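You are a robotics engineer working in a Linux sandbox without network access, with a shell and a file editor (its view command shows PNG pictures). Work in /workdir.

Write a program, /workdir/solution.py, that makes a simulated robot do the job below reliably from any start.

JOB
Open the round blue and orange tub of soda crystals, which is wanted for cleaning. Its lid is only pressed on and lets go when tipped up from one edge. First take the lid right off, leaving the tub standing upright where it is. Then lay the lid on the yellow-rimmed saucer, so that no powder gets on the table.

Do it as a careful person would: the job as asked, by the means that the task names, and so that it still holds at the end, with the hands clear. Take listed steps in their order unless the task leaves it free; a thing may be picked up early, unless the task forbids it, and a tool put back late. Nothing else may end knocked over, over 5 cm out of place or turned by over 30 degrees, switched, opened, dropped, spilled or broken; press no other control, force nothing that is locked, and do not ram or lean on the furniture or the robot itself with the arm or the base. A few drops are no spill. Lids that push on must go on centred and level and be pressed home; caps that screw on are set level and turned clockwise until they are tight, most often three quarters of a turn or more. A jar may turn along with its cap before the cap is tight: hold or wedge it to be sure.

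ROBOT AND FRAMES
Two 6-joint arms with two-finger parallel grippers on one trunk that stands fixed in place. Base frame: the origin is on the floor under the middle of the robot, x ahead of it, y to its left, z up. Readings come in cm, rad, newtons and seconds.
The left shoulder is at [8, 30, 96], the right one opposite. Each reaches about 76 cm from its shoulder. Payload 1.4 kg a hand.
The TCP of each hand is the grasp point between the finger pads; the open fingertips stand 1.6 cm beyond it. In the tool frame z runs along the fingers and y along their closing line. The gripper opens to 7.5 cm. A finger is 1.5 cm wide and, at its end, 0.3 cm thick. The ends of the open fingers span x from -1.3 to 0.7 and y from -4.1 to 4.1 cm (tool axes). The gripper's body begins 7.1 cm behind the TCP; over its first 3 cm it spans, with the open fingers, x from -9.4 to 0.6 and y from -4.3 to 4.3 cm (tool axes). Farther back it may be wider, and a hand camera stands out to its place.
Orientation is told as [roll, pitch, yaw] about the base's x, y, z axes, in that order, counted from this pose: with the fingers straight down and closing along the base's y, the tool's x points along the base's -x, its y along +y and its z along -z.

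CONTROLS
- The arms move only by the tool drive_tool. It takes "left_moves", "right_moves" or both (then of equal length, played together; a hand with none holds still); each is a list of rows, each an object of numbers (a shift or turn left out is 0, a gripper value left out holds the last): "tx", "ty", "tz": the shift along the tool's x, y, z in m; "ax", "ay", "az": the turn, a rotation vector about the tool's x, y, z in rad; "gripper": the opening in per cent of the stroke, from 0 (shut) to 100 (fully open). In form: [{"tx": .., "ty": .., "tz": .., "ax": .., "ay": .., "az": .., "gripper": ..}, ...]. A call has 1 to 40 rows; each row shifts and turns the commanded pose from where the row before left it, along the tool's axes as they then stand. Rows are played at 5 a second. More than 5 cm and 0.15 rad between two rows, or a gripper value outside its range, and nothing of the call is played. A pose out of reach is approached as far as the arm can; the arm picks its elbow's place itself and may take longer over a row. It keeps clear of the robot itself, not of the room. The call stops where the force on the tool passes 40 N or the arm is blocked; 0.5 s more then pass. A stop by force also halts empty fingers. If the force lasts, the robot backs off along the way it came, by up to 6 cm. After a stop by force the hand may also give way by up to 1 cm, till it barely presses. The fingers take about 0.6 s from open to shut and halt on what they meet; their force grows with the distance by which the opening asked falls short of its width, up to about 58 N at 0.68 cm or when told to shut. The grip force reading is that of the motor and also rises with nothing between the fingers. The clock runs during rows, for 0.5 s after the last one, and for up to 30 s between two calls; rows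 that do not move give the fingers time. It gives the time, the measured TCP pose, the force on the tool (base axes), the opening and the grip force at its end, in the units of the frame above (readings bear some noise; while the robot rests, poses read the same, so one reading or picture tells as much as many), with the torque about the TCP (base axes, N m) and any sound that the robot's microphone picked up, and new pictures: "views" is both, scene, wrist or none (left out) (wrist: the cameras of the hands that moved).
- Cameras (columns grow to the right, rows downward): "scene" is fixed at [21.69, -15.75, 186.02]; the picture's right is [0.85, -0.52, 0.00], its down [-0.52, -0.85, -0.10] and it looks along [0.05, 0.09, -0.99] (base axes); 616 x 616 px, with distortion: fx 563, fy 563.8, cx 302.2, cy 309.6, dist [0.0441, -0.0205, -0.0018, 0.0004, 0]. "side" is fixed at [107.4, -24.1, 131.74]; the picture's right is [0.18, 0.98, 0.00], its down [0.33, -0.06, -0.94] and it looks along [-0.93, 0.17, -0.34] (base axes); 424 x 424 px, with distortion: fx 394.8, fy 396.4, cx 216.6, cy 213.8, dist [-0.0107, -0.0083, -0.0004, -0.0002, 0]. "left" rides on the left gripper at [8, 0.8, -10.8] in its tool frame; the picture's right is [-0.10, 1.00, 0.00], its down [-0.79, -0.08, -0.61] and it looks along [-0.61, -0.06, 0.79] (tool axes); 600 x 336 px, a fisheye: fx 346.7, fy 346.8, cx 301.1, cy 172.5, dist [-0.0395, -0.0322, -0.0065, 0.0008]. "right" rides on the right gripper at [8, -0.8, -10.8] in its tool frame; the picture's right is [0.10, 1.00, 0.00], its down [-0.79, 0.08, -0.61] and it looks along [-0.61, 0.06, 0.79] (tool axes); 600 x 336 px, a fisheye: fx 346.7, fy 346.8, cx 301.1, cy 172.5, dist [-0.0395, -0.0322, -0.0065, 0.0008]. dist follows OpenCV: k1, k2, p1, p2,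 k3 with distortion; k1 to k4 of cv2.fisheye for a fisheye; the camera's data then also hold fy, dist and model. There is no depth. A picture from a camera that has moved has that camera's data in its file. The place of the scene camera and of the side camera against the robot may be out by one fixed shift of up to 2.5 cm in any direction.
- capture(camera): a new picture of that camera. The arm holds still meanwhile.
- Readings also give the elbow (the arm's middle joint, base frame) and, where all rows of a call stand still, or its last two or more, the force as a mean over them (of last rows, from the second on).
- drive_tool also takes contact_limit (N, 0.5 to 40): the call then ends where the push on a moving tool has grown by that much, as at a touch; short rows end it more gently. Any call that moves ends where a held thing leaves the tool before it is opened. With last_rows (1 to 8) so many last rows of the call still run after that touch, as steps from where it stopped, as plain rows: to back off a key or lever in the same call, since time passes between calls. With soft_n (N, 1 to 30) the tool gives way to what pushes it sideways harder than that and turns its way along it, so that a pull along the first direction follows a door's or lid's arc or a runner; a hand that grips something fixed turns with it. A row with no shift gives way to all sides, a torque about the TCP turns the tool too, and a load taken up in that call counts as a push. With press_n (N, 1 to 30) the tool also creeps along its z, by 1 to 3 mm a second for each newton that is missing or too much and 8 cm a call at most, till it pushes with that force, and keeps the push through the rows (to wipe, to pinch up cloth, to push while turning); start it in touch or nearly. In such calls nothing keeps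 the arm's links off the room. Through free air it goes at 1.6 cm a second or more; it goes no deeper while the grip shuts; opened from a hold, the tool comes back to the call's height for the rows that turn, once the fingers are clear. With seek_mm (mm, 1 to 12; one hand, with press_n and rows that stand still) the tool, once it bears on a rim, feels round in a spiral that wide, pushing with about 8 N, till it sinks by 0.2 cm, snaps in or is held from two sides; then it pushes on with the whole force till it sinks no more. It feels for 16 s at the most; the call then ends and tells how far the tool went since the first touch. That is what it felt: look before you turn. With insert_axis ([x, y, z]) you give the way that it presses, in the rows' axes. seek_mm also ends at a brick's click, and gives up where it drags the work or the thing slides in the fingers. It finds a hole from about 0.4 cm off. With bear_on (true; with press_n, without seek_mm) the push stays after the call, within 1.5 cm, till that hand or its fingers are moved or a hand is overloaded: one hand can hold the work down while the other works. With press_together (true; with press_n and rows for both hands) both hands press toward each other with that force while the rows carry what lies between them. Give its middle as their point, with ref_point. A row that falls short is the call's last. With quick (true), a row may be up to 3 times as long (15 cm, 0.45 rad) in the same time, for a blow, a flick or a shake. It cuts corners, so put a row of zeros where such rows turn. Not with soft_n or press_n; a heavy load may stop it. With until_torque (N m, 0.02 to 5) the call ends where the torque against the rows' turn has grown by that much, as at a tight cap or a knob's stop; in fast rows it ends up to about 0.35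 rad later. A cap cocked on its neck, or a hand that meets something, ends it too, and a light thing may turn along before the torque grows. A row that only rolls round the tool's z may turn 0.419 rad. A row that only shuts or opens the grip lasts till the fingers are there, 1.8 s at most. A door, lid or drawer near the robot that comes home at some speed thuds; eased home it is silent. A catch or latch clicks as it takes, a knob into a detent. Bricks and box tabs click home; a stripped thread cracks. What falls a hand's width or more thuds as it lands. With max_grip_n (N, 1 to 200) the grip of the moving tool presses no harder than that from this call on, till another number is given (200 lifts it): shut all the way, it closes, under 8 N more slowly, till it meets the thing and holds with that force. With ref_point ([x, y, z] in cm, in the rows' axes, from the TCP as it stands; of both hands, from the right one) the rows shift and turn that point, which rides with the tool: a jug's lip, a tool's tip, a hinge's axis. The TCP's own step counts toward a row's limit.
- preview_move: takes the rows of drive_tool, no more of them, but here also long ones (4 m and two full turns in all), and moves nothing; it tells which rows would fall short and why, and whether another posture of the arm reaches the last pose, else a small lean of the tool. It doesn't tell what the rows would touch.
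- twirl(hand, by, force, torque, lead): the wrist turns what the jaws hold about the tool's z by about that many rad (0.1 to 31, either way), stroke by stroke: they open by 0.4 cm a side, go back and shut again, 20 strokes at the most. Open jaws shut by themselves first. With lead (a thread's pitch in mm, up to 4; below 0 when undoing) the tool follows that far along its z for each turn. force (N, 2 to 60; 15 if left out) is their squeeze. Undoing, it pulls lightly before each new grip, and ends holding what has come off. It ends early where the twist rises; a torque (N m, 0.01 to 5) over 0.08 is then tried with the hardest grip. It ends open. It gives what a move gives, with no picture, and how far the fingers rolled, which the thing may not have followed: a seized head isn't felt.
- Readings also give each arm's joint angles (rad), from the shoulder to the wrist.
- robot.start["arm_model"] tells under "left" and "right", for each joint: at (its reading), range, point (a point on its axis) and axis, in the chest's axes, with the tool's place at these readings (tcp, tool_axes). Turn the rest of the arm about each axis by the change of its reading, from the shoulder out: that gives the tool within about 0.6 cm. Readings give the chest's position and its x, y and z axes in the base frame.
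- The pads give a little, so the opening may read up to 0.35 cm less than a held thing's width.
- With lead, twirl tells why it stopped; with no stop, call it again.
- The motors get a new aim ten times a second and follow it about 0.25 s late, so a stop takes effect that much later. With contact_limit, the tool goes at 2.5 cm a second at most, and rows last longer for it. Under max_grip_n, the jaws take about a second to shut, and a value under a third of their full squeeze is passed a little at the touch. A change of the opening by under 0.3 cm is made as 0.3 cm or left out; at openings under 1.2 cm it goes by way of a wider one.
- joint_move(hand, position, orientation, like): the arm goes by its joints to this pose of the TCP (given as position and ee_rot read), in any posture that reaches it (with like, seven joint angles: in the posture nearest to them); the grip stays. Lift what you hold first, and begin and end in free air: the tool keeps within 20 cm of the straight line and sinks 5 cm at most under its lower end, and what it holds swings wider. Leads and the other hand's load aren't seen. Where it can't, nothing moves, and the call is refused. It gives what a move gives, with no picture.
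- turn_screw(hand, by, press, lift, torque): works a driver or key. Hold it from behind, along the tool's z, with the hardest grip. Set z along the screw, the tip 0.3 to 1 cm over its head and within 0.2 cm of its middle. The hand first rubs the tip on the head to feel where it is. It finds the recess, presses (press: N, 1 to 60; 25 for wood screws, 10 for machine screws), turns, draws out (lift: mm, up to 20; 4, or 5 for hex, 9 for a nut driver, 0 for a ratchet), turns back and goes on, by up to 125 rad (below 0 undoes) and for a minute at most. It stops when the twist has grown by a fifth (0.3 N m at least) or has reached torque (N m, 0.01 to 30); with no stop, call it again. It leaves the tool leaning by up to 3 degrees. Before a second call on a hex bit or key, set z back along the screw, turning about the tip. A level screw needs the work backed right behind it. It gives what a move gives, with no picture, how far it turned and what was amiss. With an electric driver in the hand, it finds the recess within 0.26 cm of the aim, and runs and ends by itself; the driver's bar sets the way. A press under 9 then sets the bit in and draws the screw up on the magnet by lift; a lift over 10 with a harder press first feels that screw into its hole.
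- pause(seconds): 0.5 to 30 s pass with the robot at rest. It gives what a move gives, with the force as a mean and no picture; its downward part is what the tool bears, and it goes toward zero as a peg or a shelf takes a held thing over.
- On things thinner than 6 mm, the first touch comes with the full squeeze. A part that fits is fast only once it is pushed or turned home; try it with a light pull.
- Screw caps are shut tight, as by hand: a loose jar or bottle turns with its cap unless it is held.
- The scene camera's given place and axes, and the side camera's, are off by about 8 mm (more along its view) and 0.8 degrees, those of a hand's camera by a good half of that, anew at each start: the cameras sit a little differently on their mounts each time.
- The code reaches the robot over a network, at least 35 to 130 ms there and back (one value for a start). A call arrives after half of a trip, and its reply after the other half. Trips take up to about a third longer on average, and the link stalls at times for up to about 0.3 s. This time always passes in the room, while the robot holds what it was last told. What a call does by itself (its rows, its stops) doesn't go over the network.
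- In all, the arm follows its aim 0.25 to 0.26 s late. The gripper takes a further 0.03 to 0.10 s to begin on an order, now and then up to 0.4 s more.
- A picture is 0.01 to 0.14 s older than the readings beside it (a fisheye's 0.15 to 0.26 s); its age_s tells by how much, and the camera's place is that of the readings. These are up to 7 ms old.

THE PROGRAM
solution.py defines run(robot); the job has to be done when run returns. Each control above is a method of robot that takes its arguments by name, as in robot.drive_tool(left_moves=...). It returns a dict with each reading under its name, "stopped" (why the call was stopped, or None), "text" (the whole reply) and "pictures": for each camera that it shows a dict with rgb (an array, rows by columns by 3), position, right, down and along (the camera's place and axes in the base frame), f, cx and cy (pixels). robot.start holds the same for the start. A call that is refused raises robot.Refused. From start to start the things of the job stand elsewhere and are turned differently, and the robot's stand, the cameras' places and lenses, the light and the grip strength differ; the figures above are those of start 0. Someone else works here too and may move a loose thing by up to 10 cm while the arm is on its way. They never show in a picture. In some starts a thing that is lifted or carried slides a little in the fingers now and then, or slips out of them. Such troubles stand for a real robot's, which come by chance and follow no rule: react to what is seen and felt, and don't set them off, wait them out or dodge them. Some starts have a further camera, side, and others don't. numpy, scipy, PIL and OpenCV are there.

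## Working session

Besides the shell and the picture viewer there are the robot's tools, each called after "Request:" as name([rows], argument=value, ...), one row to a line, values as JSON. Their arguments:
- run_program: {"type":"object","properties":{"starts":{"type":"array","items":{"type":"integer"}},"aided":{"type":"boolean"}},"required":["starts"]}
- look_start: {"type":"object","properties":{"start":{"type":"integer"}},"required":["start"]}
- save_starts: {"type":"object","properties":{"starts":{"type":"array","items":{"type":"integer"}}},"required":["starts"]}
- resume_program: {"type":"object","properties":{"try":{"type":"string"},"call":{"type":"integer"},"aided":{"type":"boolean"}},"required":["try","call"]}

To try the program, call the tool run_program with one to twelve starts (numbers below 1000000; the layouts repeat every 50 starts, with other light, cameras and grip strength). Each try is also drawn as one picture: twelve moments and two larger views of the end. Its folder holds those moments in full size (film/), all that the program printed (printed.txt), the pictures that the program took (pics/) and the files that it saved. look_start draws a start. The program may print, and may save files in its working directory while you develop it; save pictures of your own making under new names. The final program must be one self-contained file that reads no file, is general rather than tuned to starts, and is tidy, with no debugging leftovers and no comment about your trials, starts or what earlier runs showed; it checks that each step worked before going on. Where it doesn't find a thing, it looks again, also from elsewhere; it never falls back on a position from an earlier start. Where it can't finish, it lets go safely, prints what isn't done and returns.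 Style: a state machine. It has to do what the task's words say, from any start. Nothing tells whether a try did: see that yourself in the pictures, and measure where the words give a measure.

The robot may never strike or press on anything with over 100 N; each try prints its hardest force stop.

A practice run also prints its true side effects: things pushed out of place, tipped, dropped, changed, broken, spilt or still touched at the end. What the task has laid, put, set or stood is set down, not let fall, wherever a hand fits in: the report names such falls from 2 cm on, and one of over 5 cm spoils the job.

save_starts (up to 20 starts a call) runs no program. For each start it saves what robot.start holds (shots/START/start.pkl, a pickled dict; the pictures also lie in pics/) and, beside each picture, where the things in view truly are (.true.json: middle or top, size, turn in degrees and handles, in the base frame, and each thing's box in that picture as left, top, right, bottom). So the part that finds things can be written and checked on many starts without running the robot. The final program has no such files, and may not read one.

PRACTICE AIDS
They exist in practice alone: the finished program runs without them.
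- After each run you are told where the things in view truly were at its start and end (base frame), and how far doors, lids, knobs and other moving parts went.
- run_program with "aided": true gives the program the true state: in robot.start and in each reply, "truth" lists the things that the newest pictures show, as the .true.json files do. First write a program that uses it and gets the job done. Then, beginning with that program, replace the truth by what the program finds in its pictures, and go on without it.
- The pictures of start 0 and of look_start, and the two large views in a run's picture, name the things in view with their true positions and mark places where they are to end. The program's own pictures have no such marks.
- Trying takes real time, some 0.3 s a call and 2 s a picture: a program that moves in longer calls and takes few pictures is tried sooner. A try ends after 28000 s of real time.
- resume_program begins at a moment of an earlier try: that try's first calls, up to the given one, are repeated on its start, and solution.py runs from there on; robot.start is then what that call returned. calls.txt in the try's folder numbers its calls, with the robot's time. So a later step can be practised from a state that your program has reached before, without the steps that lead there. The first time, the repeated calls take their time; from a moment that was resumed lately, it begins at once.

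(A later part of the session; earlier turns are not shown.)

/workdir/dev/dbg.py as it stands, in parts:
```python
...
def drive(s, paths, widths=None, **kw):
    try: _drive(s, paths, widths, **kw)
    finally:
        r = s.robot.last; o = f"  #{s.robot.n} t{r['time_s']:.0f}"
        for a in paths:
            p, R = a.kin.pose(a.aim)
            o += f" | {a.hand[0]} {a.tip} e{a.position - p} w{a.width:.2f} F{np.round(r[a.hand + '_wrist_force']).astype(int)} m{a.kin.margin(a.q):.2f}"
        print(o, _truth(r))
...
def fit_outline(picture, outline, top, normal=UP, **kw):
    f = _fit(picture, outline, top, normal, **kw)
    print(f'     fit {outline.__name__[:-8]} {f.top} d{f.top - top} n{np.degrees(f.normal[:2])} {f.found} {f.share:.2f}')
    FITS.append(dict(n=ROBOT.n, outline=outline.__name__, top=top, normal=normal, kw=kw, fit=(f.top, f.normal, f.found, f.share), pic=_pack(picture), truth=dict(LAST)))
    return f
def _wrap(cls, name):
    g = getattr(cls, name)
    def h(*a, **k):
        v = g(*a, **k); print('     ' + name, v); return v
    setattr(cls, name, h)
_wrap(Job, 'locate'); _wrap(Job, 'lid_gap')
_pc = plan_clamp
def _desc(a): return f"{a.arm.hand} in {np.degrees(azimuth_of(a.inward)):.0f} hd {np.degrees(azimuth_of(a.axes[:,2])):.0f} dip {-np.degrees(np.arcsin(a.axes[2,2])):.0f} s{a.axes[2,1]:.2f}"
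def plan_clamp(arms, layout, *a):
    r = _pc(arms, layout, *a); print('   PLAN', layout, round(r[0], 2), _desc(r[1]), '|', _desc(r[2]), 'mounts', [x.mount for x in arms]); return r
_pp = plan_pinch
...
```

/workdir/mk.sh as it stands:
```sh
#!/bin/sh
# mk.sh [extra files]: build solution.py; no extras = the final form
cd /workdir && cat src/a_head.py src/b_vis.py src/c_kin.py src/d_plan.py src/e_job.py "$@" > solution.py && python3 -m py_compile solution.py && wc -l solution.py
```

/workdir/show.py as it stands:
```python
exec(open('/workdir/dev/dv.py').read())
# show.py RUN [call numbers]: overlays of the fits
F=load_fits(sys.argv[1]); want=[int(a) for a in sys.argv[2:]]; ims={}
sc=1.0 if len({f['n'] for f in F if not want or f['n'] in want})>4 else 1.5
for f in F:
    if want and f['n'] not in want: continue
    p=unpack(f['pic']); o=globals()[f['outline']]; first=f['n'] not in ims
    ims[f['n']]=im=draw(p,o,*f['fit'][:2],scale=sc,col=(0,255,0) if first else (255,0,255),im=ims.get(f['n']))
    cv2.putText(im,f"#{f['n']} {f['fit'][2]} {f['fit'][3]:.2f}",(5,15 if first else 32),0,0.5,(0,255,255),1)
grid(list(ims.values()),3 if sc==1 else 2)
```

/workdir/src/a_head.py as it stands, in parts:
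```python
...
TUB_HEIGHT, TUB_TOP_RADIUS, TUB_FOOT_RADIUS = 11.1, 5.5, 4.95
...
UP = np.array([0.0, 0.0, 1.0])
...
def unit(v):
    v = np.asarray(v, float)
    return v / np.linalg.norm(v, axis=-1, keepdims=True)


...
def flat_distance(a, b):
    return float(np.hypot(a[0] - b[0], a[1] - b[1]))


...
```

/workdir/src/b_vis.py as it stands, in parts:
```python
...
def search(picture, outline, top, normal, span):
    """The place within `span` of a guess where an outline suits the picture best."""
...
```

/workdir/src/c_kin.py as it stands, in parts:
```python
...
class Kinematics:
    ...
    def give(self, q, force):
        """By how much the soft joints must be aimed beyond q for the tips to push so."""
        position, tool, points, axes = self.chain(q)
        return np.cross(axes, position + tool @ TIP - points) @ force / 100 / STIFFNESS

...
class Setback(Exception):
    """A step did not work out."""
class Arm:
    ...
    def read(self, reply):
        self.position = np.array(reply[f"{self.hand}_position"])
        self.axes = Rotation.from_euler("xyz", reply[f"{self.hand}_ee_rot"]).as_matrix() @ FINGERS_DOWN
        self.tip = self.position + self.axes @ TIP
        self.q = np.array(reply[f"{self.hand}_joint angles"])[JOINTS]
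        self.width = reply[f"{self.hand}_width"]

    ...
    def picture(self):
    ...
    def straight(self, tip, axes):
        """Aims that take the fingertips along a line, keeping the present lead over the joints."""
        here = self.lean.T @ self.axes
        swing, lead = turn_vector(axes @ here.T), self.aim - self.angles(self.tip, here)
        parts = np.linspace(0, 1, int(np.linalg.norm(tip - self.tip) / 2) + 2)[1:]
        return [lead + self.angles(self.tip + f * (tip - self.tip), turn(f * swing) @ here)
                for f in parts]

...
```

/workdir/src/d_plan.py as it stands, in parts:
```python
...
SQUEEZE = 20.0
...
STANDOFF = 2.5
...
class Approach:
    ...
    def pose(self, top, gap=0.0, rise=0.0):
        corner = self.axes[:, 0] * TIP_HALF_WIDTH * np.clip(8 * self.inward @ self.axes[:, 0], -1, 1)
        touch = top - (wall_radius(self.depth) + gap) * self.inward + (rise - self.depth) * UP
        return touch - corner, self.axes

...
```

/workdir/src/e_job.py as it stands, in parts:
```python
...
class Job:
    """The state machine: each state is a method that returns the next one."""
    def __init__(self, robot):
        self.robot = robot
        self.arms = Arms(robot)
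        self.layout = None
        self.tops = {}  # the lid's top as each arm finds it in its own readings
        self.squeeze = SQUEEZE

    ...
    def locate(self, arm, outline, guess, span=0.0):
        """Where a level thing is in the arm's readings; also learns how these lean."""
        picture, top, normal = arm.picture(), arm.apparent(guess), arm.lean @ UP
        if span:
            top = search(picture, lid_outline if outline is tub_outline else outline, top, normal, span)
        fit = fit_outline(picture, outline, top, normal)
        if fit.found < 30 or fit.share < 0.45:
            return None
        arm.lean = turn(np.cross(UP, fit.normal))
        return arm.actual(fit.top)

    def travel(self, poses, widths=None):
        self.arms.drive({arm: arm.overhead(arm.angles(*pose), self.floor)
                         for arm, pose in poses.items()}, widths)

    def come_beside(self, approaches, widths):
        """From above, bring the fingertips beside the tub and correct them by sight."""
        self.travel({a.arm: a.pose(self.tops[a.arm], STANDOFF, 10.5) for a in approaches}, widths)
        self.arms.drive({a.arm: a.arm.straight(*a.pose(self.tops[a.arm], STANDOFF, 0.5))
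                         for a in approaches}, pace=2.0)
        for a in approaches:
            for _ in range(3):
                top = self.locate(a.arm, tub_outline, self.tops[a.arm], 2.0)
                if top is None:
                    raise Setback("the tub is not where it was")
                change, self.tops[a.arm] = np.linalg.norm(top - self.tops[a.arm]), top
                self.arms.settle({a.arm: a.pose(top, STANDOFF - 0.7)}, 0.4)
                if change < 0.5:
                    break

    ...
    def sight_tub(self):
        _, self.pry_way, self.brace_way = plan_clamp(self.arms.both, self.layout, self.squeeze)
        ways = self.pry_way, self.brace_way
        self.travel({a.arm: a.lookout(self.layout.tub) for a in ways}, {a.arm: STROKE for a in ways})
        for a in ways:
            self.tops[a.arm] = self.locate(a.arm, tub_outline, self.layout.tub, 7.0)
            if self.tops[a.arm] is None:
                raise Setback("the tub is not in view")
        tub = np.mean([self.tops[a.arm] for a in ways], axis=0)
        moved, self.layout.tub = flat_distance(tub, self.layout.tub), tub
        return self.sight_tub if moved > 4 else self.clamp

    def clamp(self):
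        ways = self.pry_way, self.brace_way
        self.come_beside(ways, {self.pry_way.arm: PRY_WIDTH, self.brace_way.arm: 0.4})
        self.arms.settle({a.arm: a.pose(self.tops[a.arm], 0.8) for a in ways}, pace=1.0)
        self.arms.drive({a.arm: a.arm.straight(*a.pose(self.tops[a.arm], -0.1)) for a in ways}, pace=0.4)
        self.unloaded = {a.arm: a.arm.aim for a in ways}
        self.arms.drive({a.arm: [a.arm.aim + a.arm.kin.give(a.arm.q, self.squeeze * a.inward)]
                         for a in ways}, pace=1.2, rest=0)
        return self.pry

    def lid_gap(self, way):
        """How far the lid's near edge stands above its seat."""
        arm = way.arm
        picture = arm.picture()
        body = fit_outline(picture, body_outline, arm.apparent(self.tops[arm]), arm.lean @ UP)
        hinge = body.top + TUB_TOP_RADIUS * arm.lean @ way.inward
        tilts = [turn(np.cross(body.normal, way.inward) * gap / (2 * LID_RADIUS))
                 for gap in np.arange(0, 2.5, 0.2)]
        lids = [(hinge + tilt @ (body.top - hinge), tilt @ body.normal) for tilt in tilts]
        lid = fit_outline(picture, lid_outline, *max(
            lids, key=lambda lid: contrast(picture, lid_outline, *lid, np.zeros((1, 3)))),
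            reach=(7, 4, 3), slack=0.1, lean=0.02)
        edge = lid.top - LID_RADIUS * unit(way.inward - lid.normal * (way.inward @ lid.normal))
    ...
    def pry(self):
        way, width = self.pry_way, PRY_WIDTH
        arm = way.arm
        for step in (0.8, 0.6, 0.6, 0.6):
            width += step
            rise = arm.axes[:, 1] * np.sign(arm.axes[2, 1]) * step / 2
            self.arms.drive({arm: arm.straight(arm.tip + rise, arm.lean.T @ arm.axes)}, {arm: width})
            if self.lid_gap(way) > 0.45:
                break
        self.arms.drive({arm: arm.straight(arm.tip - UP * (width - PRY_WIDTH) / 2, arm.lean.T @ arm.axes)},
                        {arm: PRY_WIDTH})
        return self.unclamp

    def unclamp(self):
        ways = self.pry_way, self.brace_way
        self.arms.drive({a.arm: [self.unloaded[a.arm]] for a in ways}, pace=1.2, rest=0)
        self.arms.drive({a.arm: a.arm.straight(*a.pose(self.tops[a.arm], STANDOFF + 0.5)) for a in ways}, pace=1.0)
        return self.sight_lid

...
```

View /workdir/v/a.png

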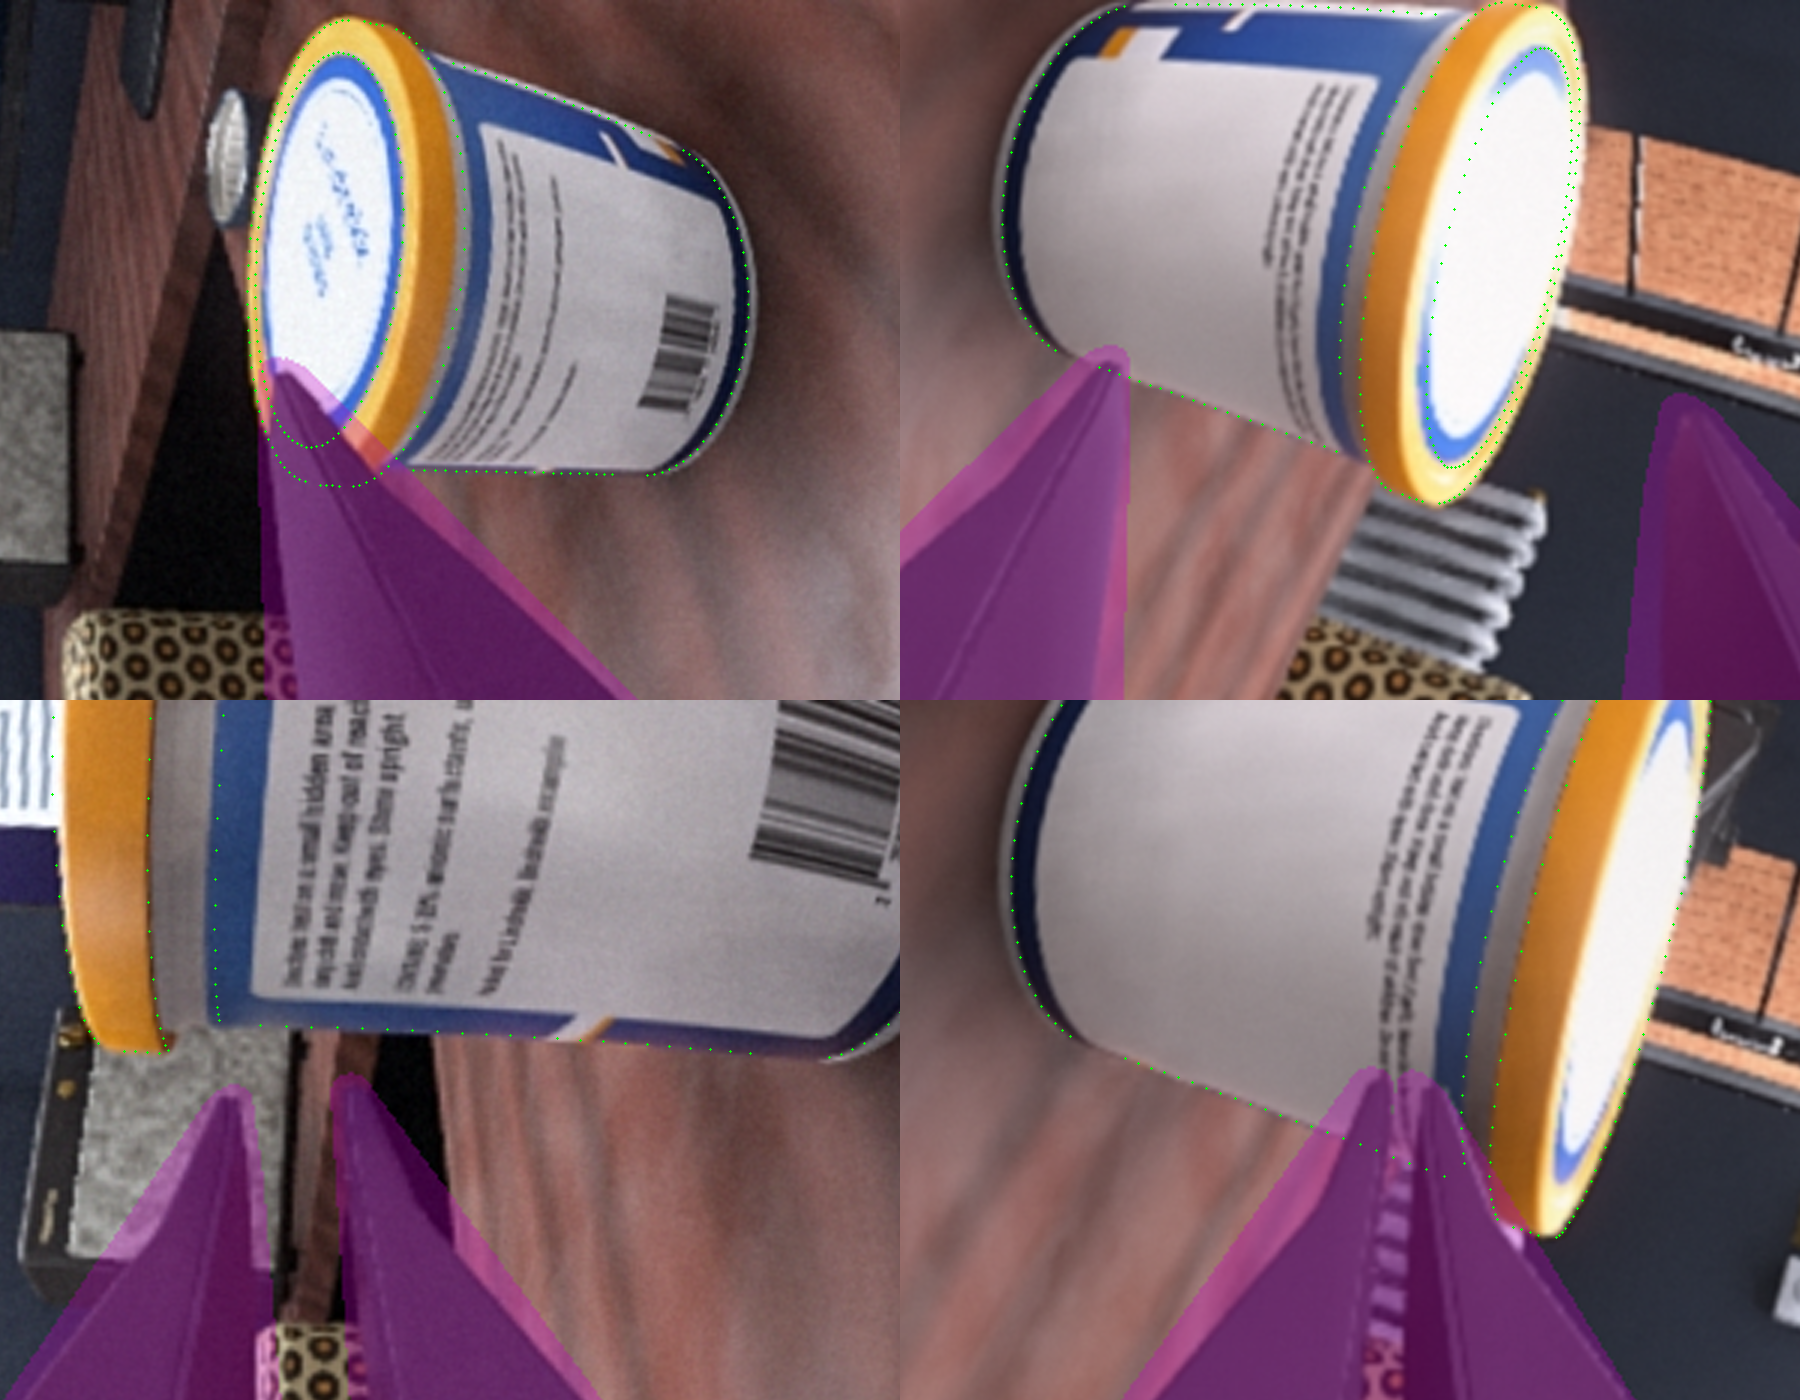

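```bash
cd /workdir && python3 - <<'E'
s=open('src/e_job.py').read()
s=s.replace('''        if span:
            top = search(picture, lid_outline if outline is tub_outline else outline, top, normal, span)
        fit = fit_outline(picture, outline, top, normal)
        if fit.found < 30 or fit.share < 0.45:
            return None
''','''        fit = None if span > 3 else fit_outline(picture, outline, top, normal)
        if fit is None or fit.share < 0.6:
            top = search(picture, lid_outline if outline is tub_outline else outline, top, normal, span)
            fit = fit_outline(picture, outline, top, normal)
        if fit.found < 30 or fit.share < 0.5:
            return None
''')
s=s.replace('''        moved, self.layout.tub = flat_distance(tub, self.layout.tub), tub
        return self.sight_tub if moved > 4 else self.clamp
''','''        moved, self.layout.tub = np.linalg.norm((tub - self.layout.tub) * [1, 1, 3]), tub
        return self.sight_tub if moved > 3 else self.clamp
''')
s=s.replace('''        self.unloaded = {a.arm: a.arm.aim for a in ways}
        self.arms.drive({a.arm: [a.arm.aim + a.arm.kin.give(a.arm.q, self.squeeze * a.inward)]
                         for a in ways}, pace=1.2, rest=0)
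        return self.pry
''','''        self.unloaded = {a.arm: a.arm.aim for a in ways}
        self.touches = [a.arm.tip for a in ways]
        for force in np.linspace(0, self.squeeze, int(self.squeeze / 6) + 2)[1:]:
            line = unit(self.pry_way.inward * 2 * TUB_TOP_RADIUS + self.roll())
            self.arms.drive({a.arm: [self.unloaded[a.arm] + a.arm.kin.give(a.arm.q, sign * force * line)]
                             for a, sign in zip(ways, (1, -1))}, pace=1.0, rest=0)
            if np.linalg.norm(self.roll()) > 2.0:
                self.unclamp()
                raise Setback("the tub rolls between the fingers")
        return self.pry

    def roll(self):
        """How far the two hands have slid past each other since they touched the tub."""
        across = np.cross(UP, self.pry_way.inward)
        slid = self.brace_way.arm.tip - self.touches[1] - self.pry_way.arm.tip + self.touches[0]
        return across * (across @ slid)
''')
s=s.replace('''            if self.lid_gap(way) > 0.45:
                break
''','''            self.popped = self.lid_gap(way) > 0.45
            if self.popped:
                break
''')
s=s.replace('''        self.travel({a.arm: a.pose(self.tops[a.arm], STANDOFF, 10.5) for a in approaches}, widths)
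        self.arms.drive({a.arm: a.arm.straight(*a.pose(self.tops[a.arm], STANDOFF, 0.5))
                         for a in approaches}, pace=2.0)
''','''        if any(a.arm.tip[2] > self.layout.tub[2] + 1 for a in approaches):
            self.travel({a.arm: a.pose(self.tops[a.arm], STANDOFF, 10.5) for a in approaches}, widths)
            self.arms.drive({a.arm: a.arm.straight(*a.pose(self.tops[a.arm], STANDOFF, 0.5))
                             for a in approaches}, pace=2.0)
''')
s=s.replace('''pace=1.0)
        return self.sight_lid
''','''pace=1.0)
        if getattr(self, 'popped', False):
            return self.sight_lid
        self.squeeze += 4
        return self.clamp if self.squeeze < 25 else None
''')
s=s.replace("self.squeeze = SQUEEZE","self.squeeze = 8").replace("self.layout, self.squeeze)","self.layout, SQUEEZE)")
s=s.replace('''        arm.picture()
        return self.carry
''','''        arm.picture()
        return self.carry if arm.tip[2] > self.tops[arm][2] + 2 else None
''')
open('src/e_job.py','w').write(s)
s=open('dev/dbg.py').read()
s=s.replace("_wrap(Job, 'lid_gap')","_wrap(Job, 'lid_gap')\n_pry = Job.pry\ndef pry(s):\n    print('   SQUEEZE', s.squeeze, 'roll', s.roll()); v = _pry(s); print('   POPPED', s.popped, s.squeeze); return v\nJob.pry = pry")
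open('dev/dbg.py','w').write(s)
E
./mk.sh dev/dbg.py
```

```text
971 solution.py
```

Request:
run_program(starts=[7,19], aided=true)

```text
start 7: the program ran to its end; ended at 136 s after 120 calls; force stops 0; side effects: tub with lid/cap is still touched; picture: runs/016_start7/film.png
truly, at the start (base frame, cm): soda crystals tub middle [51.2, -11.1, 94.0], turned 83.0 degrees; lid middle [51.2, -11.1, 99.2], turned 83.0 degrees; saucer middle [48.0, 12.2, 89.5], turned -131.0 degrees; ramekin middle [66.3, -42.0, 90.9], turned -90.0 degrees; round stool seat middle [14.0, -56.0, 64.3], turned to -0.0 degrees (shut -1350.0, open 4050.0)
truly, at the end (base frame, cm): soda crystals tub middle [52.5, -11.4, 94.0], turned 71.0 degrees; lid middle [52.6, -11.5, 100.5], turned 69.0 degrees; saucer middle [48.0, 12.2, 89.5], turned -131.0 degrees; ramekin middle [66.3, -42.0, 90.9], turned -90.0 degrees
truly, parts that move: round stool seat turns from -1350 (shut) to 4050 (open) degrees: -0 at the start, -0 to -0 on the way, -0 at the end
 [ 51.04 -19.32  97.91] e[-0.15  0.09 -0.14] w0.39 F[-7  2 -1] m0.29 soda[52.4,-11.0,94.0]t0y73 lid[52.3,-11.0,99.3]t0y71 sauc[48.0,12.2,89.5]t0y-131
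sight_lid
   PLAN 0.55 left in -75 hd -75 dip 2 s-1.00
  #108 t122 | l [ 46.27  -1.7  108.88] e[-0.22 -0.18 -0.04] w1.29 F[-5  1 -1] m0.35 | r [ 40.12 -30.04 106.34] e[ 0.16 -0.05 -0.43] w0.39 F[ 0 -1  0] m0.54 soda[52.4,-11.0,94.0]t0y73 lid[52.3,-11.0,99.3]t0y71 sauc[48.0,12.2,89.5]t0y-131
  #109 cap left soda[52.4,-11.0,94.0]t0y73 lid[52.3,-11.0,99.3]t0y71 sauc[48.0,12.2,89.5]t0y-131
     fit tub [ 52.85 -11.44 100.57] d[ 0.1  -0.42 -0.09] n[-0.62  0.2 ] 219 0.79
     locate [ 52.76 -11.41 100.46]
pinch
  #110 t123 | l [ 50.44  -3.46 110.86] e[-0.25  0.22  0.28] w2.78 F[-4  2 -1] m0.36 soda[52.4,-11.0,94.0]t0y73 lid[52.3,-11.0,99.3]t0y71 sauc[48.0,12.2,89.5]t0y-131
  #111 t125 | l [ 51.    -3.95 100.86] e[ 0.06 -0.04  0.67] w2.78 F[0 1 2] m0.36 soda[52.4,-11.0,94.0]t0y73 lid[52.3,-11.0,99.3]t0y71 sauc[48.0,12.2,89.5]t0y-131
  #112 cap left soda[52.4,-11.0,94.0]t0y73 lid[52.3,-11.0,99.3]t0y71 sauc[48.0,12.2,89.5]t0y-131
     fit tub [ 52.18 -11.49 100.63] d[-0.58 -0.08  0.12] n[-1.61  0.57] 88 0.97
     locate [ 52.17 -11.49 100.52]
  #113 t127 | l [ 50.18  -4.43 100.2 ] e[-0.02 -0.04  0.73] w2.78 F[0 0 2] m0.37 soda[52.4,-11.0,94.0]t0y73 lid[52.3,-11.0,99.3]t0y71 sauc[48.0,12.2,89.5]t0y-131
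  #114 cap left soda[52.4,-11.0,94.0]t0y73 lid[52.3,-11.0,99.3]t0y71 sauc[48.0,12.2,89.5]t0y-131
     fit tub [ 52.39 -11.64 100.55] d[ 0.23 -0.16 -0.1 ] n[-0.65  0.  ] 119 0.98
     locate [ 52.39 -11.64 100.52]
  #115 t128 | l [50.32 -4.52 99.82] e[-0.21  0.04  0.43] w2.78 F[-5  2  2] m0.37 soda[52.4,-11.0,94.0]t0y73 lid[52.3,-11.0,99.3]t0y71 sauc[48.0,12.2,89.5]t0y-131
  #116 t129 | l [ 50.72  -5.5  100.18] e[-0.23  0.    0.49] w2.78 F[-5  2  1] m0.39 soda[52.4,-11.0,94.0]t0y73 lid[52.3,-11.0,99.3]t0y71 sauc[48.0,12.2,89.5]t0y-131
  #117 t130 | l [ 51.12  -6.33 100.14] e[-0.18  0.38  0.52] w2.78 F[-7  5  3] m0.40 soda[52.4,-11.1,94.0]t0y72 lid[52.4,-11.1,99.3]t0y71 sauc[48.0,12.2,89.5]t0y-131
  #118 t133 | l [51.18 -6.39 99.98] e[-0.12  0.32  0.37] w0.85 F[-3  3  2] m0.40 soda[52.5,-11.3,94.0]t0y71 lid[52.5,-11.3,99.4]t1y70 sauc[48.0,12.2,89.5]t0y-131
lift
  #119 t136 | l [ 51.39  -6.58 102.4 ] e[ 0.07  0.15 -1.2 ] w0.87 F[ 0  0 -2] m0.40 soda[52.5,-11.4,94.0]t0y71 lid[52.6,-11.5,100.5]t12y69 sauc[48.0,12.2,89.5]t0y-131
  #120 cap left soda[52.5,-11.4,94.0]t0y71 lid[52.6,-11.5,100.5]t12y69 sauc[48.0,12.2,89.5]t0y-131

start 19: the program ran to its end; ended at 62 s after 47 calls; force stops 0; side effects: tub with lid/cap is still touched; picture: runs/016_start19/film.png
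truly, at the start (base frame, cm): soda crystals tub middle [60.0, -8.4, 94.0], turned 76.0 degrees; lid middle [60.0, -8.4, 99.2], turned 76.0 degrees; saucer middle [63.5, 20.3, 89.5], turned -73.0 degrees; monitor power button middle [40.8, -81.6, 103.6], slid to -0.0 (shut 0.0, open 0.2); round stool seat middle [9.0, -56.0, 64.3], turned to -0.0 degrees (shut -1350.0, open 4050.0)
truly, at the end (base frame, cm): soda crystals tub middle [60.8, -8.5, 94.0], turned 79.0 degrees; lid middle [60.8, -8.7, 101.5], turned 78.0 degrees; saucer middle [63.5, 20.3, 89.5], turned -73.0 degrees; ramekin middle [65.0, -31.2, 90.9], turned -90.0 degrees
truly, parts that move: monitor power button slides from 0 (shut) to 2 (open) mm: -0 at the start, -0 to -0 on the way, -0 at the end; round stool seat turns from -1350 (shut) to 4050 (open) degrees: -0 at the start, -0 to -0 on the way, -0 at the end
6.28] e[ 0.2   0.45 -0.76] w1.26 F[-1  1  0] m0.31 | r [ 60.7  -13.93  96.93] e[ 0.25 -0.47 -0.81] w0.34 F[ 3 -1 -3] m0.33 soda[60.6,-8.3,94.0]t0y79 lid[60.6,-8.3,99.3]t0y78 sauc[63.5,20.3,89.5]t0y-73
  #35 t45 | l [59.25 -0.63 97.76] e[ 0.09 -0.1  -0.7 ] w1.26 F[ 4 -2 -2] m0.24 | r [ 60.47 -15.98  98.48] e[-0.01  0.19  0.38] w0.34 F[-7  1 -1] m0.27 soda[60.6,-8.3,94.0]t0y79 lid[60.6,-8.3,99.3]t0y78 sauc[63.5,20.3,89.5]t0y-73
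sight_lid
   PLAN 0.0 left in -68 hd -68 dip 2 s1.00
  #36 t49 | l [ 57.83   2.38 108.42] e[ 0.15 -0.2  -0.29] w1.26 F[ 5 -2 -1] m0.44 | r [ 40.35 -30.01 106.84] e[ 0.36 -0.    0.05] w0.34 F[ 2 -1  2] m0.55 soda[60.6,-8.3,94.0]t0y79 lid[60.6,-8.3,99.3]t0y78 sauc[63.5,20.3,89.5]t0y-73
  #37 cap left soda[60.6,-8.3,94.0]t0y79 lid[60.6,-8.3,99.3]t0y78 sauc[63.5,20.3,89.5]t0y-73
     fit tub [ 59.87  -8.47 100.72] d[ 0.02 -0.63 -0.17] n[2.96 1.75] 193 0.72
     locate [ 60.27  -8.23 100.51]
pinch
  #38 t51 | l [ 57.1   -0.84 109.6 ] e[-0.09 -0.   -1.  ] w2.75 F[ 1  0 -2] m0.48 soda[60.6,-8.3,94.0]t0y79 lid[60.6,-8.3,99.3]t0y78 sauc[63.5,20.3,89.5]t0y-73
  #39 t53 | l [ 57.4   -0.89 102.34] e[-0.07  0.01  0.76] w2.75 F[2 0 3] m0.49 soda[60.6,-8.3,94.0]t0y79 lid[60.6,-8.3,99.3]t0y78 sauc[63.5,20.3,89.5]t0y-73
  #40 cap left soda[60.6,-8.3,94.0]t0y79 lid[60.6,-8.3,99.3]t0y78 sauc[63.5,20.3,89.5]t0y-73
     fit tub [ 59.94  -8.33 100.56] d[-0.24 -0.05 -0.03] n[2.67 2.43] 166 0.91
     locate [ 60.02  -8.25 100.37]
  #41 t54 | l [57.23 -1.44 99.92] e[-0.04  0.07  0.72] w2.75 F[0 1 2] m0.50 soda[60.6,-8.3,94.0]t0y79 lid[60.6,-8.3,99.3]t0y78 sauc[63.5,20.3,89.5]t0y-73
  #42 t55 | l [57.28 -2.32 99.48] e[-0.34  0.09  0.25] w2.75 F[-6  2  1] m0.51 soda[60.6,-8.3,94.0]t0y79 lid[60.6,-8.3,99.3]t0y78 sauc[63.5,20.3,89.5]t0y-73
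  #43 t56 | l [ 57.64  -2.31 100.02] e[-0.28  0.12  0.3 ] w2.75 F[-4  1  2] m0.51 soda[60.6,-8.3,94.0]t0y79 lid[60.6,-8.3,99.3]t0y78 sauc[63.5,20.3,89.5]t0y-73
  #44 t57 | l [ 58.17  -3.3  100.14] e[-0.17  0.36  0.48] w2.77 F[-2  2  0] m0.52 soda[60.6,-8.3,94.0]t0y79 lid[60.7,-8.3,99.3]t0y78 sauc[63.5,20.3,89.5]t0y-73
  #45 t60 | l [58.24 -3.33 99.99] e[-0.1   0.33  0.33] w0.86 F[-4  2  1] m0.52 soda[60.7,-8.4,94.0]t0y79 lid[60.8,-8.5,99.4]t2y78 sauc[63.5,20.3,89.5]t0y-73
lift
  #46 t62 | l [ 58.27  -3.56 102.31] e[-0.09  0.11 -1.34] w0.86 F[-1  1 -4] m0.52 soda[60.8,-8.5,94.0]t0y79 lid[60.8,-8.7,101.5]t1y78 sauc[63.5,20.3,89.5]t0y-73
  #47 cap left soda[60.8,-8.5,94.0]t0y79 lid[60.8,-8.7,101.5]t1y78 sauc[63.5,20.3,89.5]t0y-73
```

```bash
cd /workdir && cat > pl.sh <<'E'
#!/bin/sh
# pl.sh RUNDIR [pattern]: compact log
sed -e 's/ sauc\[[^]]*\]t[0-9]*y[-0-9]*//' -e 's/  */ /g' -e 's/\[ /[/g' /workdir/runs/$1/printed.txt | grep -E "${2:-.}" | cut -c1-${3:-200}
E
chmod +x pl.sh; ./pl.sh 016_start7 'PLAN|SQUEEZE|POPPED|lid_gap|STOP'; ./pl.sh 016_start19 | head -64 | grep -v ' cap '
```

```text
 PLAN Layout(tub=array([51.61, -10.94, 98.27]), saucer=array([47.81, 12.81, 89.07]), others=[]) 1.15 left in -118 hd -77 dip 0 s-0.98 | right in 63 hd 63 dip 22 s0.93 mounts [array([-0.57, 0.03, 0.47]
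 PLAN Layout(tub=array([51.28, -11.18, 99.96]), saucer=array([47.81, 12.81, 89.07]), others=[]) 1.09 left in -95 hd -75 dip -3 s0.98 | right in 85 hd 60 dip 22 s0.93 mounts [array([-0.58, 0.05, 0.6 ])
 SQUEEZE 8 roll [0.15 -0.01 0. ]
 lid_gap -0.07290963448451607
 lid_gap -0.07934767710600572
 lid_gap -0.047344833620397965
 lid_gap -0.04797483340653231
 POPPED False 8
 SQUEEZE 12 roll [0.07 -0.01 0. ]
 lid_gap -0.09233714718581174
 lid_gap -0.05737010170974655
 lid_gap -0.052929930765715005
 lid_gap -0.047413516456862016
 POPPED False 12
 SQUEEZE 16 roll [-0.05 0. -0. ]
 lid_gap 0.16673388248204415
 lid_gap -0.07589155321656167
 lid_gap -0.06981874377906931
 lid_gap -0.04086435074831811
 POPPED False 16
 SQUEEZE 20 roll [0.02 -0. 0. ]
 lid_gap 0.19125290928975822
 lid_gap 0.11423971253098195
 lid_gap 0.657347068520485
 POPPED True 20
 PLAN 0.55 left in -75 hd -75 dip 2 s-1.00
soda[60.0,-8.4,94.0]t0y76 lid[60.0,-8.4,99.2]t0y76
survey
sight_tub
 PLAN Layout(tub=array([60.86, -11.09, 100.28]), saucer=array([64.51, 17.45, 91.08]), others=[]) 0.52 left in -88 hd -68 dip -6 s0.99 | right in 92 hd 55 dip 22 s0.93 mounts [array([0.46, 0.37, 0.27])
 #1 t10 | l [58.73 -0.35 112.18] e[0.04 0.28 0.69] w7.50 F[0 0 3] m0.49 | r [53.16 -18.74 103.84] e[-0.04 -0.19 0.43] w7.50 F[0 -1 1] m0.38 soda[60.0,-8.4,94.0]t0y76 lid[60.0,-8.4,99.2]t0y76
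 fit tub [58.61 -9.39 100.26] d[-0.04 -0.35 -0.07] n[3.13 2.34] 199 0.78
 locate [59.27 -8.89 99.91]
 fit tub [60.21 -7.68 99.59] d[0.41 0.49 -0.41] n[-4.71 1.39] 125 0.68
 locate [59.84 -7.57 99.3 ]
sight_tub
 PLAN Layout(tub=array([59.56, -8.23, 99.61]), saucer=array([64.51, 17.45, 91.08]), others=[]) 0.46 left in -88 hd -68 dip -6 s0.99 | right in 92 hd 68 dip 22 s0.93 mounts [array([0.5 , 0.37, 0.18]), 
 #4 t17 | l [57.65 2.02 110.23] e[0.26 -0.21 -0.56] w7.50 F[4 -3 -1] m0.46 | r [53.61 -17.38 102.86] e[-0.09 -0.2 0.13] w7.50 F[-6 1 0] m0.28 soda[60.0,-8.4,94.0]t0y76 lid[60.0,-8.4,99.2]t0y76
 fit tub [58.92 -8.88 100.55] d[-0.03 -0.58 -0.19] n[3.21 3.2 ] 203 0.77
 locate [59.48 -8.32 100.04]
 fit tub [60.39 -7.52 99.86] d[0.2 0.24 -0.12] n[-3.13 1.29] 206 0.73
 locate [60.22 -7.45 99.72]
clamp
 #7 t20 | l [59.35 -0.06 107.85] e[-0.33 0.16 0.03] w1.30 F[-4 1 2] m0.48 | r [60.87 -15.7 107.96] e[-0.26 -0.15 0.44] w0.34 F[-14 2 -3] m0.11 soda[60.0,-8.4,94.0]t0y76 lid[60.0,-8.4,99.2]t0y76
 #8 t22 | l [59.9 -0.34 98.12] e[-0.07 0.02 0.43] w1.30 F[-3 1 3] m0.24 | r [61.82 -15.6 97.59] e[0.05 -0.17 0.42] w0.34 F[7 -2 1] m0.30 soda[60.0,-8.4,94.0]t0y76 lid[60.0,-8.4,99.2]t0y76
 fit tub [59.33 -8.56 100.73] d[-0.27 -0.36 0.23] n[2.8 2.2] 111 0.75
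 locate [59.22 -8.65 100.39]
 #10 t23 | l [59.52 -1.23 97.89] e[0.01 0.04 0.64] w1.30 F[0 0 0] m0.25 soda[60.0,-8.4,94.0]t0y76 lid[60.0,-8.4,99.2]t0y76
 fit tub [59.3 -8.6 100.72] d[-0.05 -0.05 0.04] n[2.36 2.04] 103 0.77
 locate [59.19 -8.69 100.45]
 #12 t24 | l [59.46 -1.27 97.46] e[0.03 0.06 0.37] w1.30 F[1 0 1] m0.26 soda[60.0,-8.4,94.0]t0y76 lid[60.0,-8.4,99.2]t0y76
 fit tub [59.63 -8.07 99.68] d[-0.48 -0.66 0.24] n[-3.72 0.39] 97 0.90
 locate [59.77 -8.09 99.87]
 #14 t26 | r [60.69 -15.51 95.62] e[0.13 -0.17 -1.14] w0.34 F[8 -1 -1] m0.30 soda[60.0,-8.4,94.0]t0y76 lid[60.0,-8.4,99.2]t0y76
 #15 t26 | r [60.55 -15.44 97.4 ] e[0.07 -0.13 -0.91] w0.34 F[1 -1 -2] m0.29 soda[60.0,-8.4,94.0]t0y76 lid[60.0,-8.4,99.2]t0y76
 fit tub [59.61 -8.03 99.85] d[-0.01 0.04 0.08] n[-3.98 0.47] 74 0.86
 locate [59.78 -8.05 99.97]
 #17 t28 | r [60.61 -15.44 97.5 ] e[0.02 -0.11 -0.68] w0.34 F[-2 1 -1] m0.29 soda[60.0,-8.4,94.0]t0y76 lid[60.0,-8.4,99.2]t0y76
 #18 t29 | l [59.2 -2.2 97.24] e[-0.25 0.14 -0.11] w1.30 F[-2 2 0] m0.28 | r [60.64 -14.48 97.54] e[0.07 -0.14 -0.43] w0.34 F[6 -2 -1] m0.30 soda[60.0,-8.4,94.0]t0y76 lid[60.0,-8.4,99.2]t0y76
 #19 t30 | l [59.53 -2.31 98.11] e[-0.19 0.12 0.26] w1.30 F[-3 2 2] m0.28 | r [60.68 -14.46 97.21] e[0.14 -0.13 -0.49] w0.34 F[7 -1 0] m0.30 soda[60.0,-8.4,94.0]t0y76 lid[60.0,-8.4,99.2]t0y76
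 #20 t31 | l [59.54 -2.3 97.93] e[-0.12 0.11 0.46] w1.30 F[-4 2 2] m0.28 soda[60.0,-8.4,94.0]t0y76 lid[60.0,-8.4,99.2]t0y76
 #21 t32 | l [59.53 -2.32 97.91] e[-0.07 0.07 0.64] w1.30 F[-3 0 1] m0.28 soda[60.0,-8.4,94.0]t0y76 lid[60.0,-8.4,99.2]t0y76
 #22 t33 | l [59.58 -2.81 97.64] e[-0. 0.45 0.57] w1.30 F[-5 3 2] m0.29 | r [60.67 -14.08 96.92] e[0.22 -0.63 -0.83] w0.34 F[7 -2 -1] m0.31 soda[60.0,-8.4,94.0]t0y76 lid[60.0,-8.4,99.2]t0y76
 #23 t34 | l [59.54 -3. 97.69] e[1.13 1.94 0.62] w1.30 F[-1 5 1] m0.29 | r [60.44 -13.88 96.84] e[0.71 -2.02 -1.1 ] w0.34 F[-1 -5 -2] m0.31 soda[60.1,-8.4,94.0]t0y75 lid[60.1,-8.4,99.2]t0y75
 #24 t36 | l [59.46 -3.16 97.67] e[2.33 3.45 0.64] w1.28 F[-3 10 2] m0.29 | r [60.51 -13.75 96.81] e[1.49 -3.43 -1.35] w0.32 F[2 -9 -2] m0.32 soda[60.2,-8.4,94.0]t0y76 lid[60.2,-8.4,99.2]t0y76
pry
 SQUEEZE 8 roll [-0. -0. 0.]
 #25 t36 | l [59.45 -3.11 98.02] e[2.3 3.44 0.57] w2.08 F[-1 8 -1] m0.28 soda[60.2,-8.4,94.0]t0y76 lid[60.2,-8.4,99.2]t0y76
 fit body [59.19 -8.73 100.83] d[-0.1 -0.13 0.17] n[2.6 2.69] 68 0.79
 fit lid [59.42 -10.57 101.02] d[0.22 -1.84 0.19] n[3.28 2.23] 45 0.98
 lid_gap 0.16605431337296847
 #27 t38 | l [59.5 -3.11 97.9 ] e[2.34 3.4 0.16] w2.65 F[0 7 -2] m0.29 soda[60.3,-8.4,94.0]t0y76 lid[60.3,-8.4,99.2]t0y76
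 fit body [59.31 -8.73 100.91] d[0.02 -0.13 0.25] n[2.76 2.71] 81 0.81
 fit lid [59.52 -10.62 101.14] d[0.21 -1.9 0.23] n[3.48 2.35] 45 0.98
 lid_gap 0.18883716894340377
 #29 t39 | l [59.58 -3.07 97.6 ] e[2.4 3.39 -0.43] w3.25 F[-4 8 0] m0.30 soda[60.4,-8.4,94.0]t0y76 lid[60.4,-8.4,99.2]t0y76
 fit body [59.44 -8.66 100.9 ] d[0.13 -0.07 0.24] n[2.82 2.75] 80 0.80
 fit lid [59.65 -10.6 101.05] d[0.21 -1.94 0.16] n[2.96 1.41] 43 0.93
 lid_gap 0.21235506469692708
```

```bash
cd /workdir && ./pl.sh 016_start7 | grep -v ' cap ' | grep -v ' fit ' | grep -A9 -B1 SQUEEZE | cut -c1-130; ./pl.sh 016_start19 | grep -v ' cap ' | sed -n '54,62p'; python3 show.py 16 >/dev/null 2>&1; ls runs/016_start7/fits.pkl
```

```text
pry
 SQUEEZE 8 roll [0.15 -0.01 0. ]
 #28 t44 | l [51.8 -6.25 98.15] e[2.29 2.63 0.31] w2.12 F[-1 9 1] m0.28 soda[51.1,-11.2,94.0]t0y79 lid[51.1,-11.2,99.2]t0y79
 lid_gap -0.07290963448451607
 #30 t45 | l [51.83 -6.3 97.88] e[2.29 2.55 -0.25] w2.69 F[-1 9 0] m0.29 soda[51.1,-11.2,94.0]t0y79 lid[51.1,-11.2,99.2]t0y79
 lid_gap -0.07934767710600572
 #32 t46 | l [51.88 -6.31 97.62] e[2.29 2.51 -0.8 ] w3.29 F[0 7 -3] m0.31 soda[51.2,-11.2,94.0]t0y78 lid[51.2,-11.2,99.2]t0y78
 lid_gap -0.047344833620397965
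 #34 t47 | l [51.86 -6.32 97.33] e[2.23 2.46 -1.37] w3.89 F[2 7 -3] m0.33 soda[51.2,-11.2,94.0]t0y77 lid[51.2,-11.2,99.2]t0y77
 lid_gap -0.04797483340653231
 #36 t49 | l [51.78 -6.37 96.46] e[2.13 2.43 -0.91] w1.29 F[-1 8 1] m0.34 soda[51.2,-11.2,94.0]t0y76 lid[51.2,-11.2,99.2]t0y76
--
pry
 SQUEEZE 12 roll [0.07 -0.01 0. ]
 #52 t64 | l [51.86 -6.36 98.11] e[3.38 3.56 0.05] w2.05 F[0 12 -1] m0.26 soda[51.3,-11.2,94.0]t0y75 lid[51.3,-11.2,99.2]t0y75
 lid_gap -0.09233714718581174
 #54 t66 | l [51.92 -6.35 98.03] e[3.39 3.54 -0.32] w2.62 F[2 10 -4] m0.28 soda[51.3,-11.2,94.0]t0y74 lid[51.3,-11.2,99.2]t0y74
 lid_gap -0.05737010170974655
 #56 t67 | l [51.95 -6.33 97.69] e[3.38 3.52 -0.94] w3.29 F[1 10 -2] m0.31 soda[51.3,-11.1,94.0]t0y74 lid[51.3,-11.1,99.2]t0y74
 lid_gap -0.052929930765715005
 #58 t68 | l [51.96 -6.36 97.43] e[3.35 3.46 -1.47] w3.86 F[3 9 -4] m0.33 soda[51.3,-11.1,94.0]t0y73 lid[51.3,-11.1,99.2]t0y73
 lid_gap -0.047413516456862016
 #60 t69 | l [51.88 -6.42 96.27] e[3.25 3.41 -1.3 ] w1.27 F[3 10 -1] m0.33 soda[51.5,-11.1,94.0]t0y73 lid[51.5,-11.1,99.2]t0y73
--
pry
 SQUEEZE 16 roll [-0.05 0. -0. ]
 #76 t86 | l [51.97 -6.46 98.04] e[4.8 4.82 0.14] w2.12 F[1 15 0] m0.28 soda[51.6,-11.1,94.0]t0y72 lid[51.6,-11.1,99.2]t0y72
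 lid_gap 0.16673388248204415
 #78 t87 | l [52.09 -6.42 97.99] e[4.88 4.83 -0.2 ] w2.67 F[2 15 -2] m0.29 soda[51.6,-11.1,94.0]t0y71 lid[51.6,-11.1,99.2]t0y71
 lid_gap -0.07589155321656167
 #80 t88 | l [52.14 -6.42 97.7 ] e[4.89 4.79 -0.78] w3.22 F[2 14 -2] m0.30 soda[51.7,-11.1,94.0]t0y71 lid[51.7,-11.1,99.2]t0y71
 lid_gap -0.06981874377906931
 #82 t89 | l [52.19 -6.43 97.43] e[4.89 4.75 -1.33] w3.89 F[2 13 -4] m0.33 soda[51.7,-11.1,94.0]t0y71 lid[51.7,-11.1,99.2]t0y71
 lid_gap -0.04086435074831811
 #84 t91 | l [52.13 -6.5 96.1 ] e[4.81 4.7 -1.31] w1.29 F[-1 15 2] m0.34 soda[51.9,-11.0,94.0]t1y71 lid[51.9,-10.9,99.3]t1y71
--
pry
 SQUEEZE 20 roll [0.02 -0. 0. ]
 #99 t107 | l [52.11 -6.52 98.08] e[6.05 5.77 0.18] w2.05 F[1 19 1] m0.28 soda[52.3,-11.1,94.0]t0y73 lid[52.3,-11.1,99.2]t0y73
 lid_gap 0.19125290928975822
 #101 t108 | l [52.16 -6.53 98.13] e[6.08 5.73 -0.07] w2.71 F[2 17 -1] m0.28 soda[52.4,-11.1,94.0]t0y73 lid[52.3,-11.1,99.4]t0y73
 lid_gap 0.11423971253098195
 #103 t109 | l [52.23 -6.51 98.41] e[6.1 5.72 -0.09] w3.29 F[2 17 -2] m0.29 soda[52.4,-11.2,94.0]t0y73 lid[52.4,-11.2,99.6]t4y72
 lid_gap 0.657347068520485
 #105 t110 | l [52.19 -6.49 97.36] e[6.05 5.75 -0.1 ] w1.29 F[1 18 2] m0.31 soda[52.4,-11.0,94.0]t0y73 lid[52.4,-11.0,99.4]t0y72
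 POPPED True 20
unclamp
 #31 t41 | l [59.6 -3.1 97.54] e[2.41 3.32 -0.78] w3.86 F[0 7 -3] m0.32 soda[60.6,-8.4,94.0]t0y79 lid[60.6,-8.4,99.4]t1y78
 fit body [59.66 -8.65 100.94] d[0.34 -0.06 0.28] n[2.72 2.84] 80 0.79
 fit lid [59.95 -10.76 101.35] d[0.29 -2.12 0.41] n[3.55 1.33] 44 0.94
 lid_gap 0.4768708727722458
 #33 t42 | l [59.58 -3.13 96.28] e[2.37 3.3 -0.7 ] w1.26 F[-1 8 2] m0.32 soda[60.6,-8.3,94.0]t0y79 lid[60.6,-8.3,99.3]t0y78
 POPPED True 8
unclamp
 #34 t44 | l [59.8 -2.81 96.28] e[0.2 0.45 -0.76] w1.26 F[-1 1 0] m0.31 | r [60.7 -13.93 96.93] e[0.25 -0.47 -0.81] w0.34 F[3 -1 -3] m0.33 soda[60.6,-8.3,94.0]t0y79 lid[60.6,-8.3,99.3]t0y78
 #35 t45 | l [59.25 -0.63 97.76] e[0.09 -0.1 -0.7 ] w1.26 F[4 -2 -2] m0.24 | r [60.47 -15.98 98.48] e[-0.01 0.19 0.38] w0.34 F[-7 1 -1] m0.27 soda[60.6,-8.3,94.0]t0y79 lid[60.6,-8.3,99.3]t0y78
runs/016_start7/fits.pkl
```

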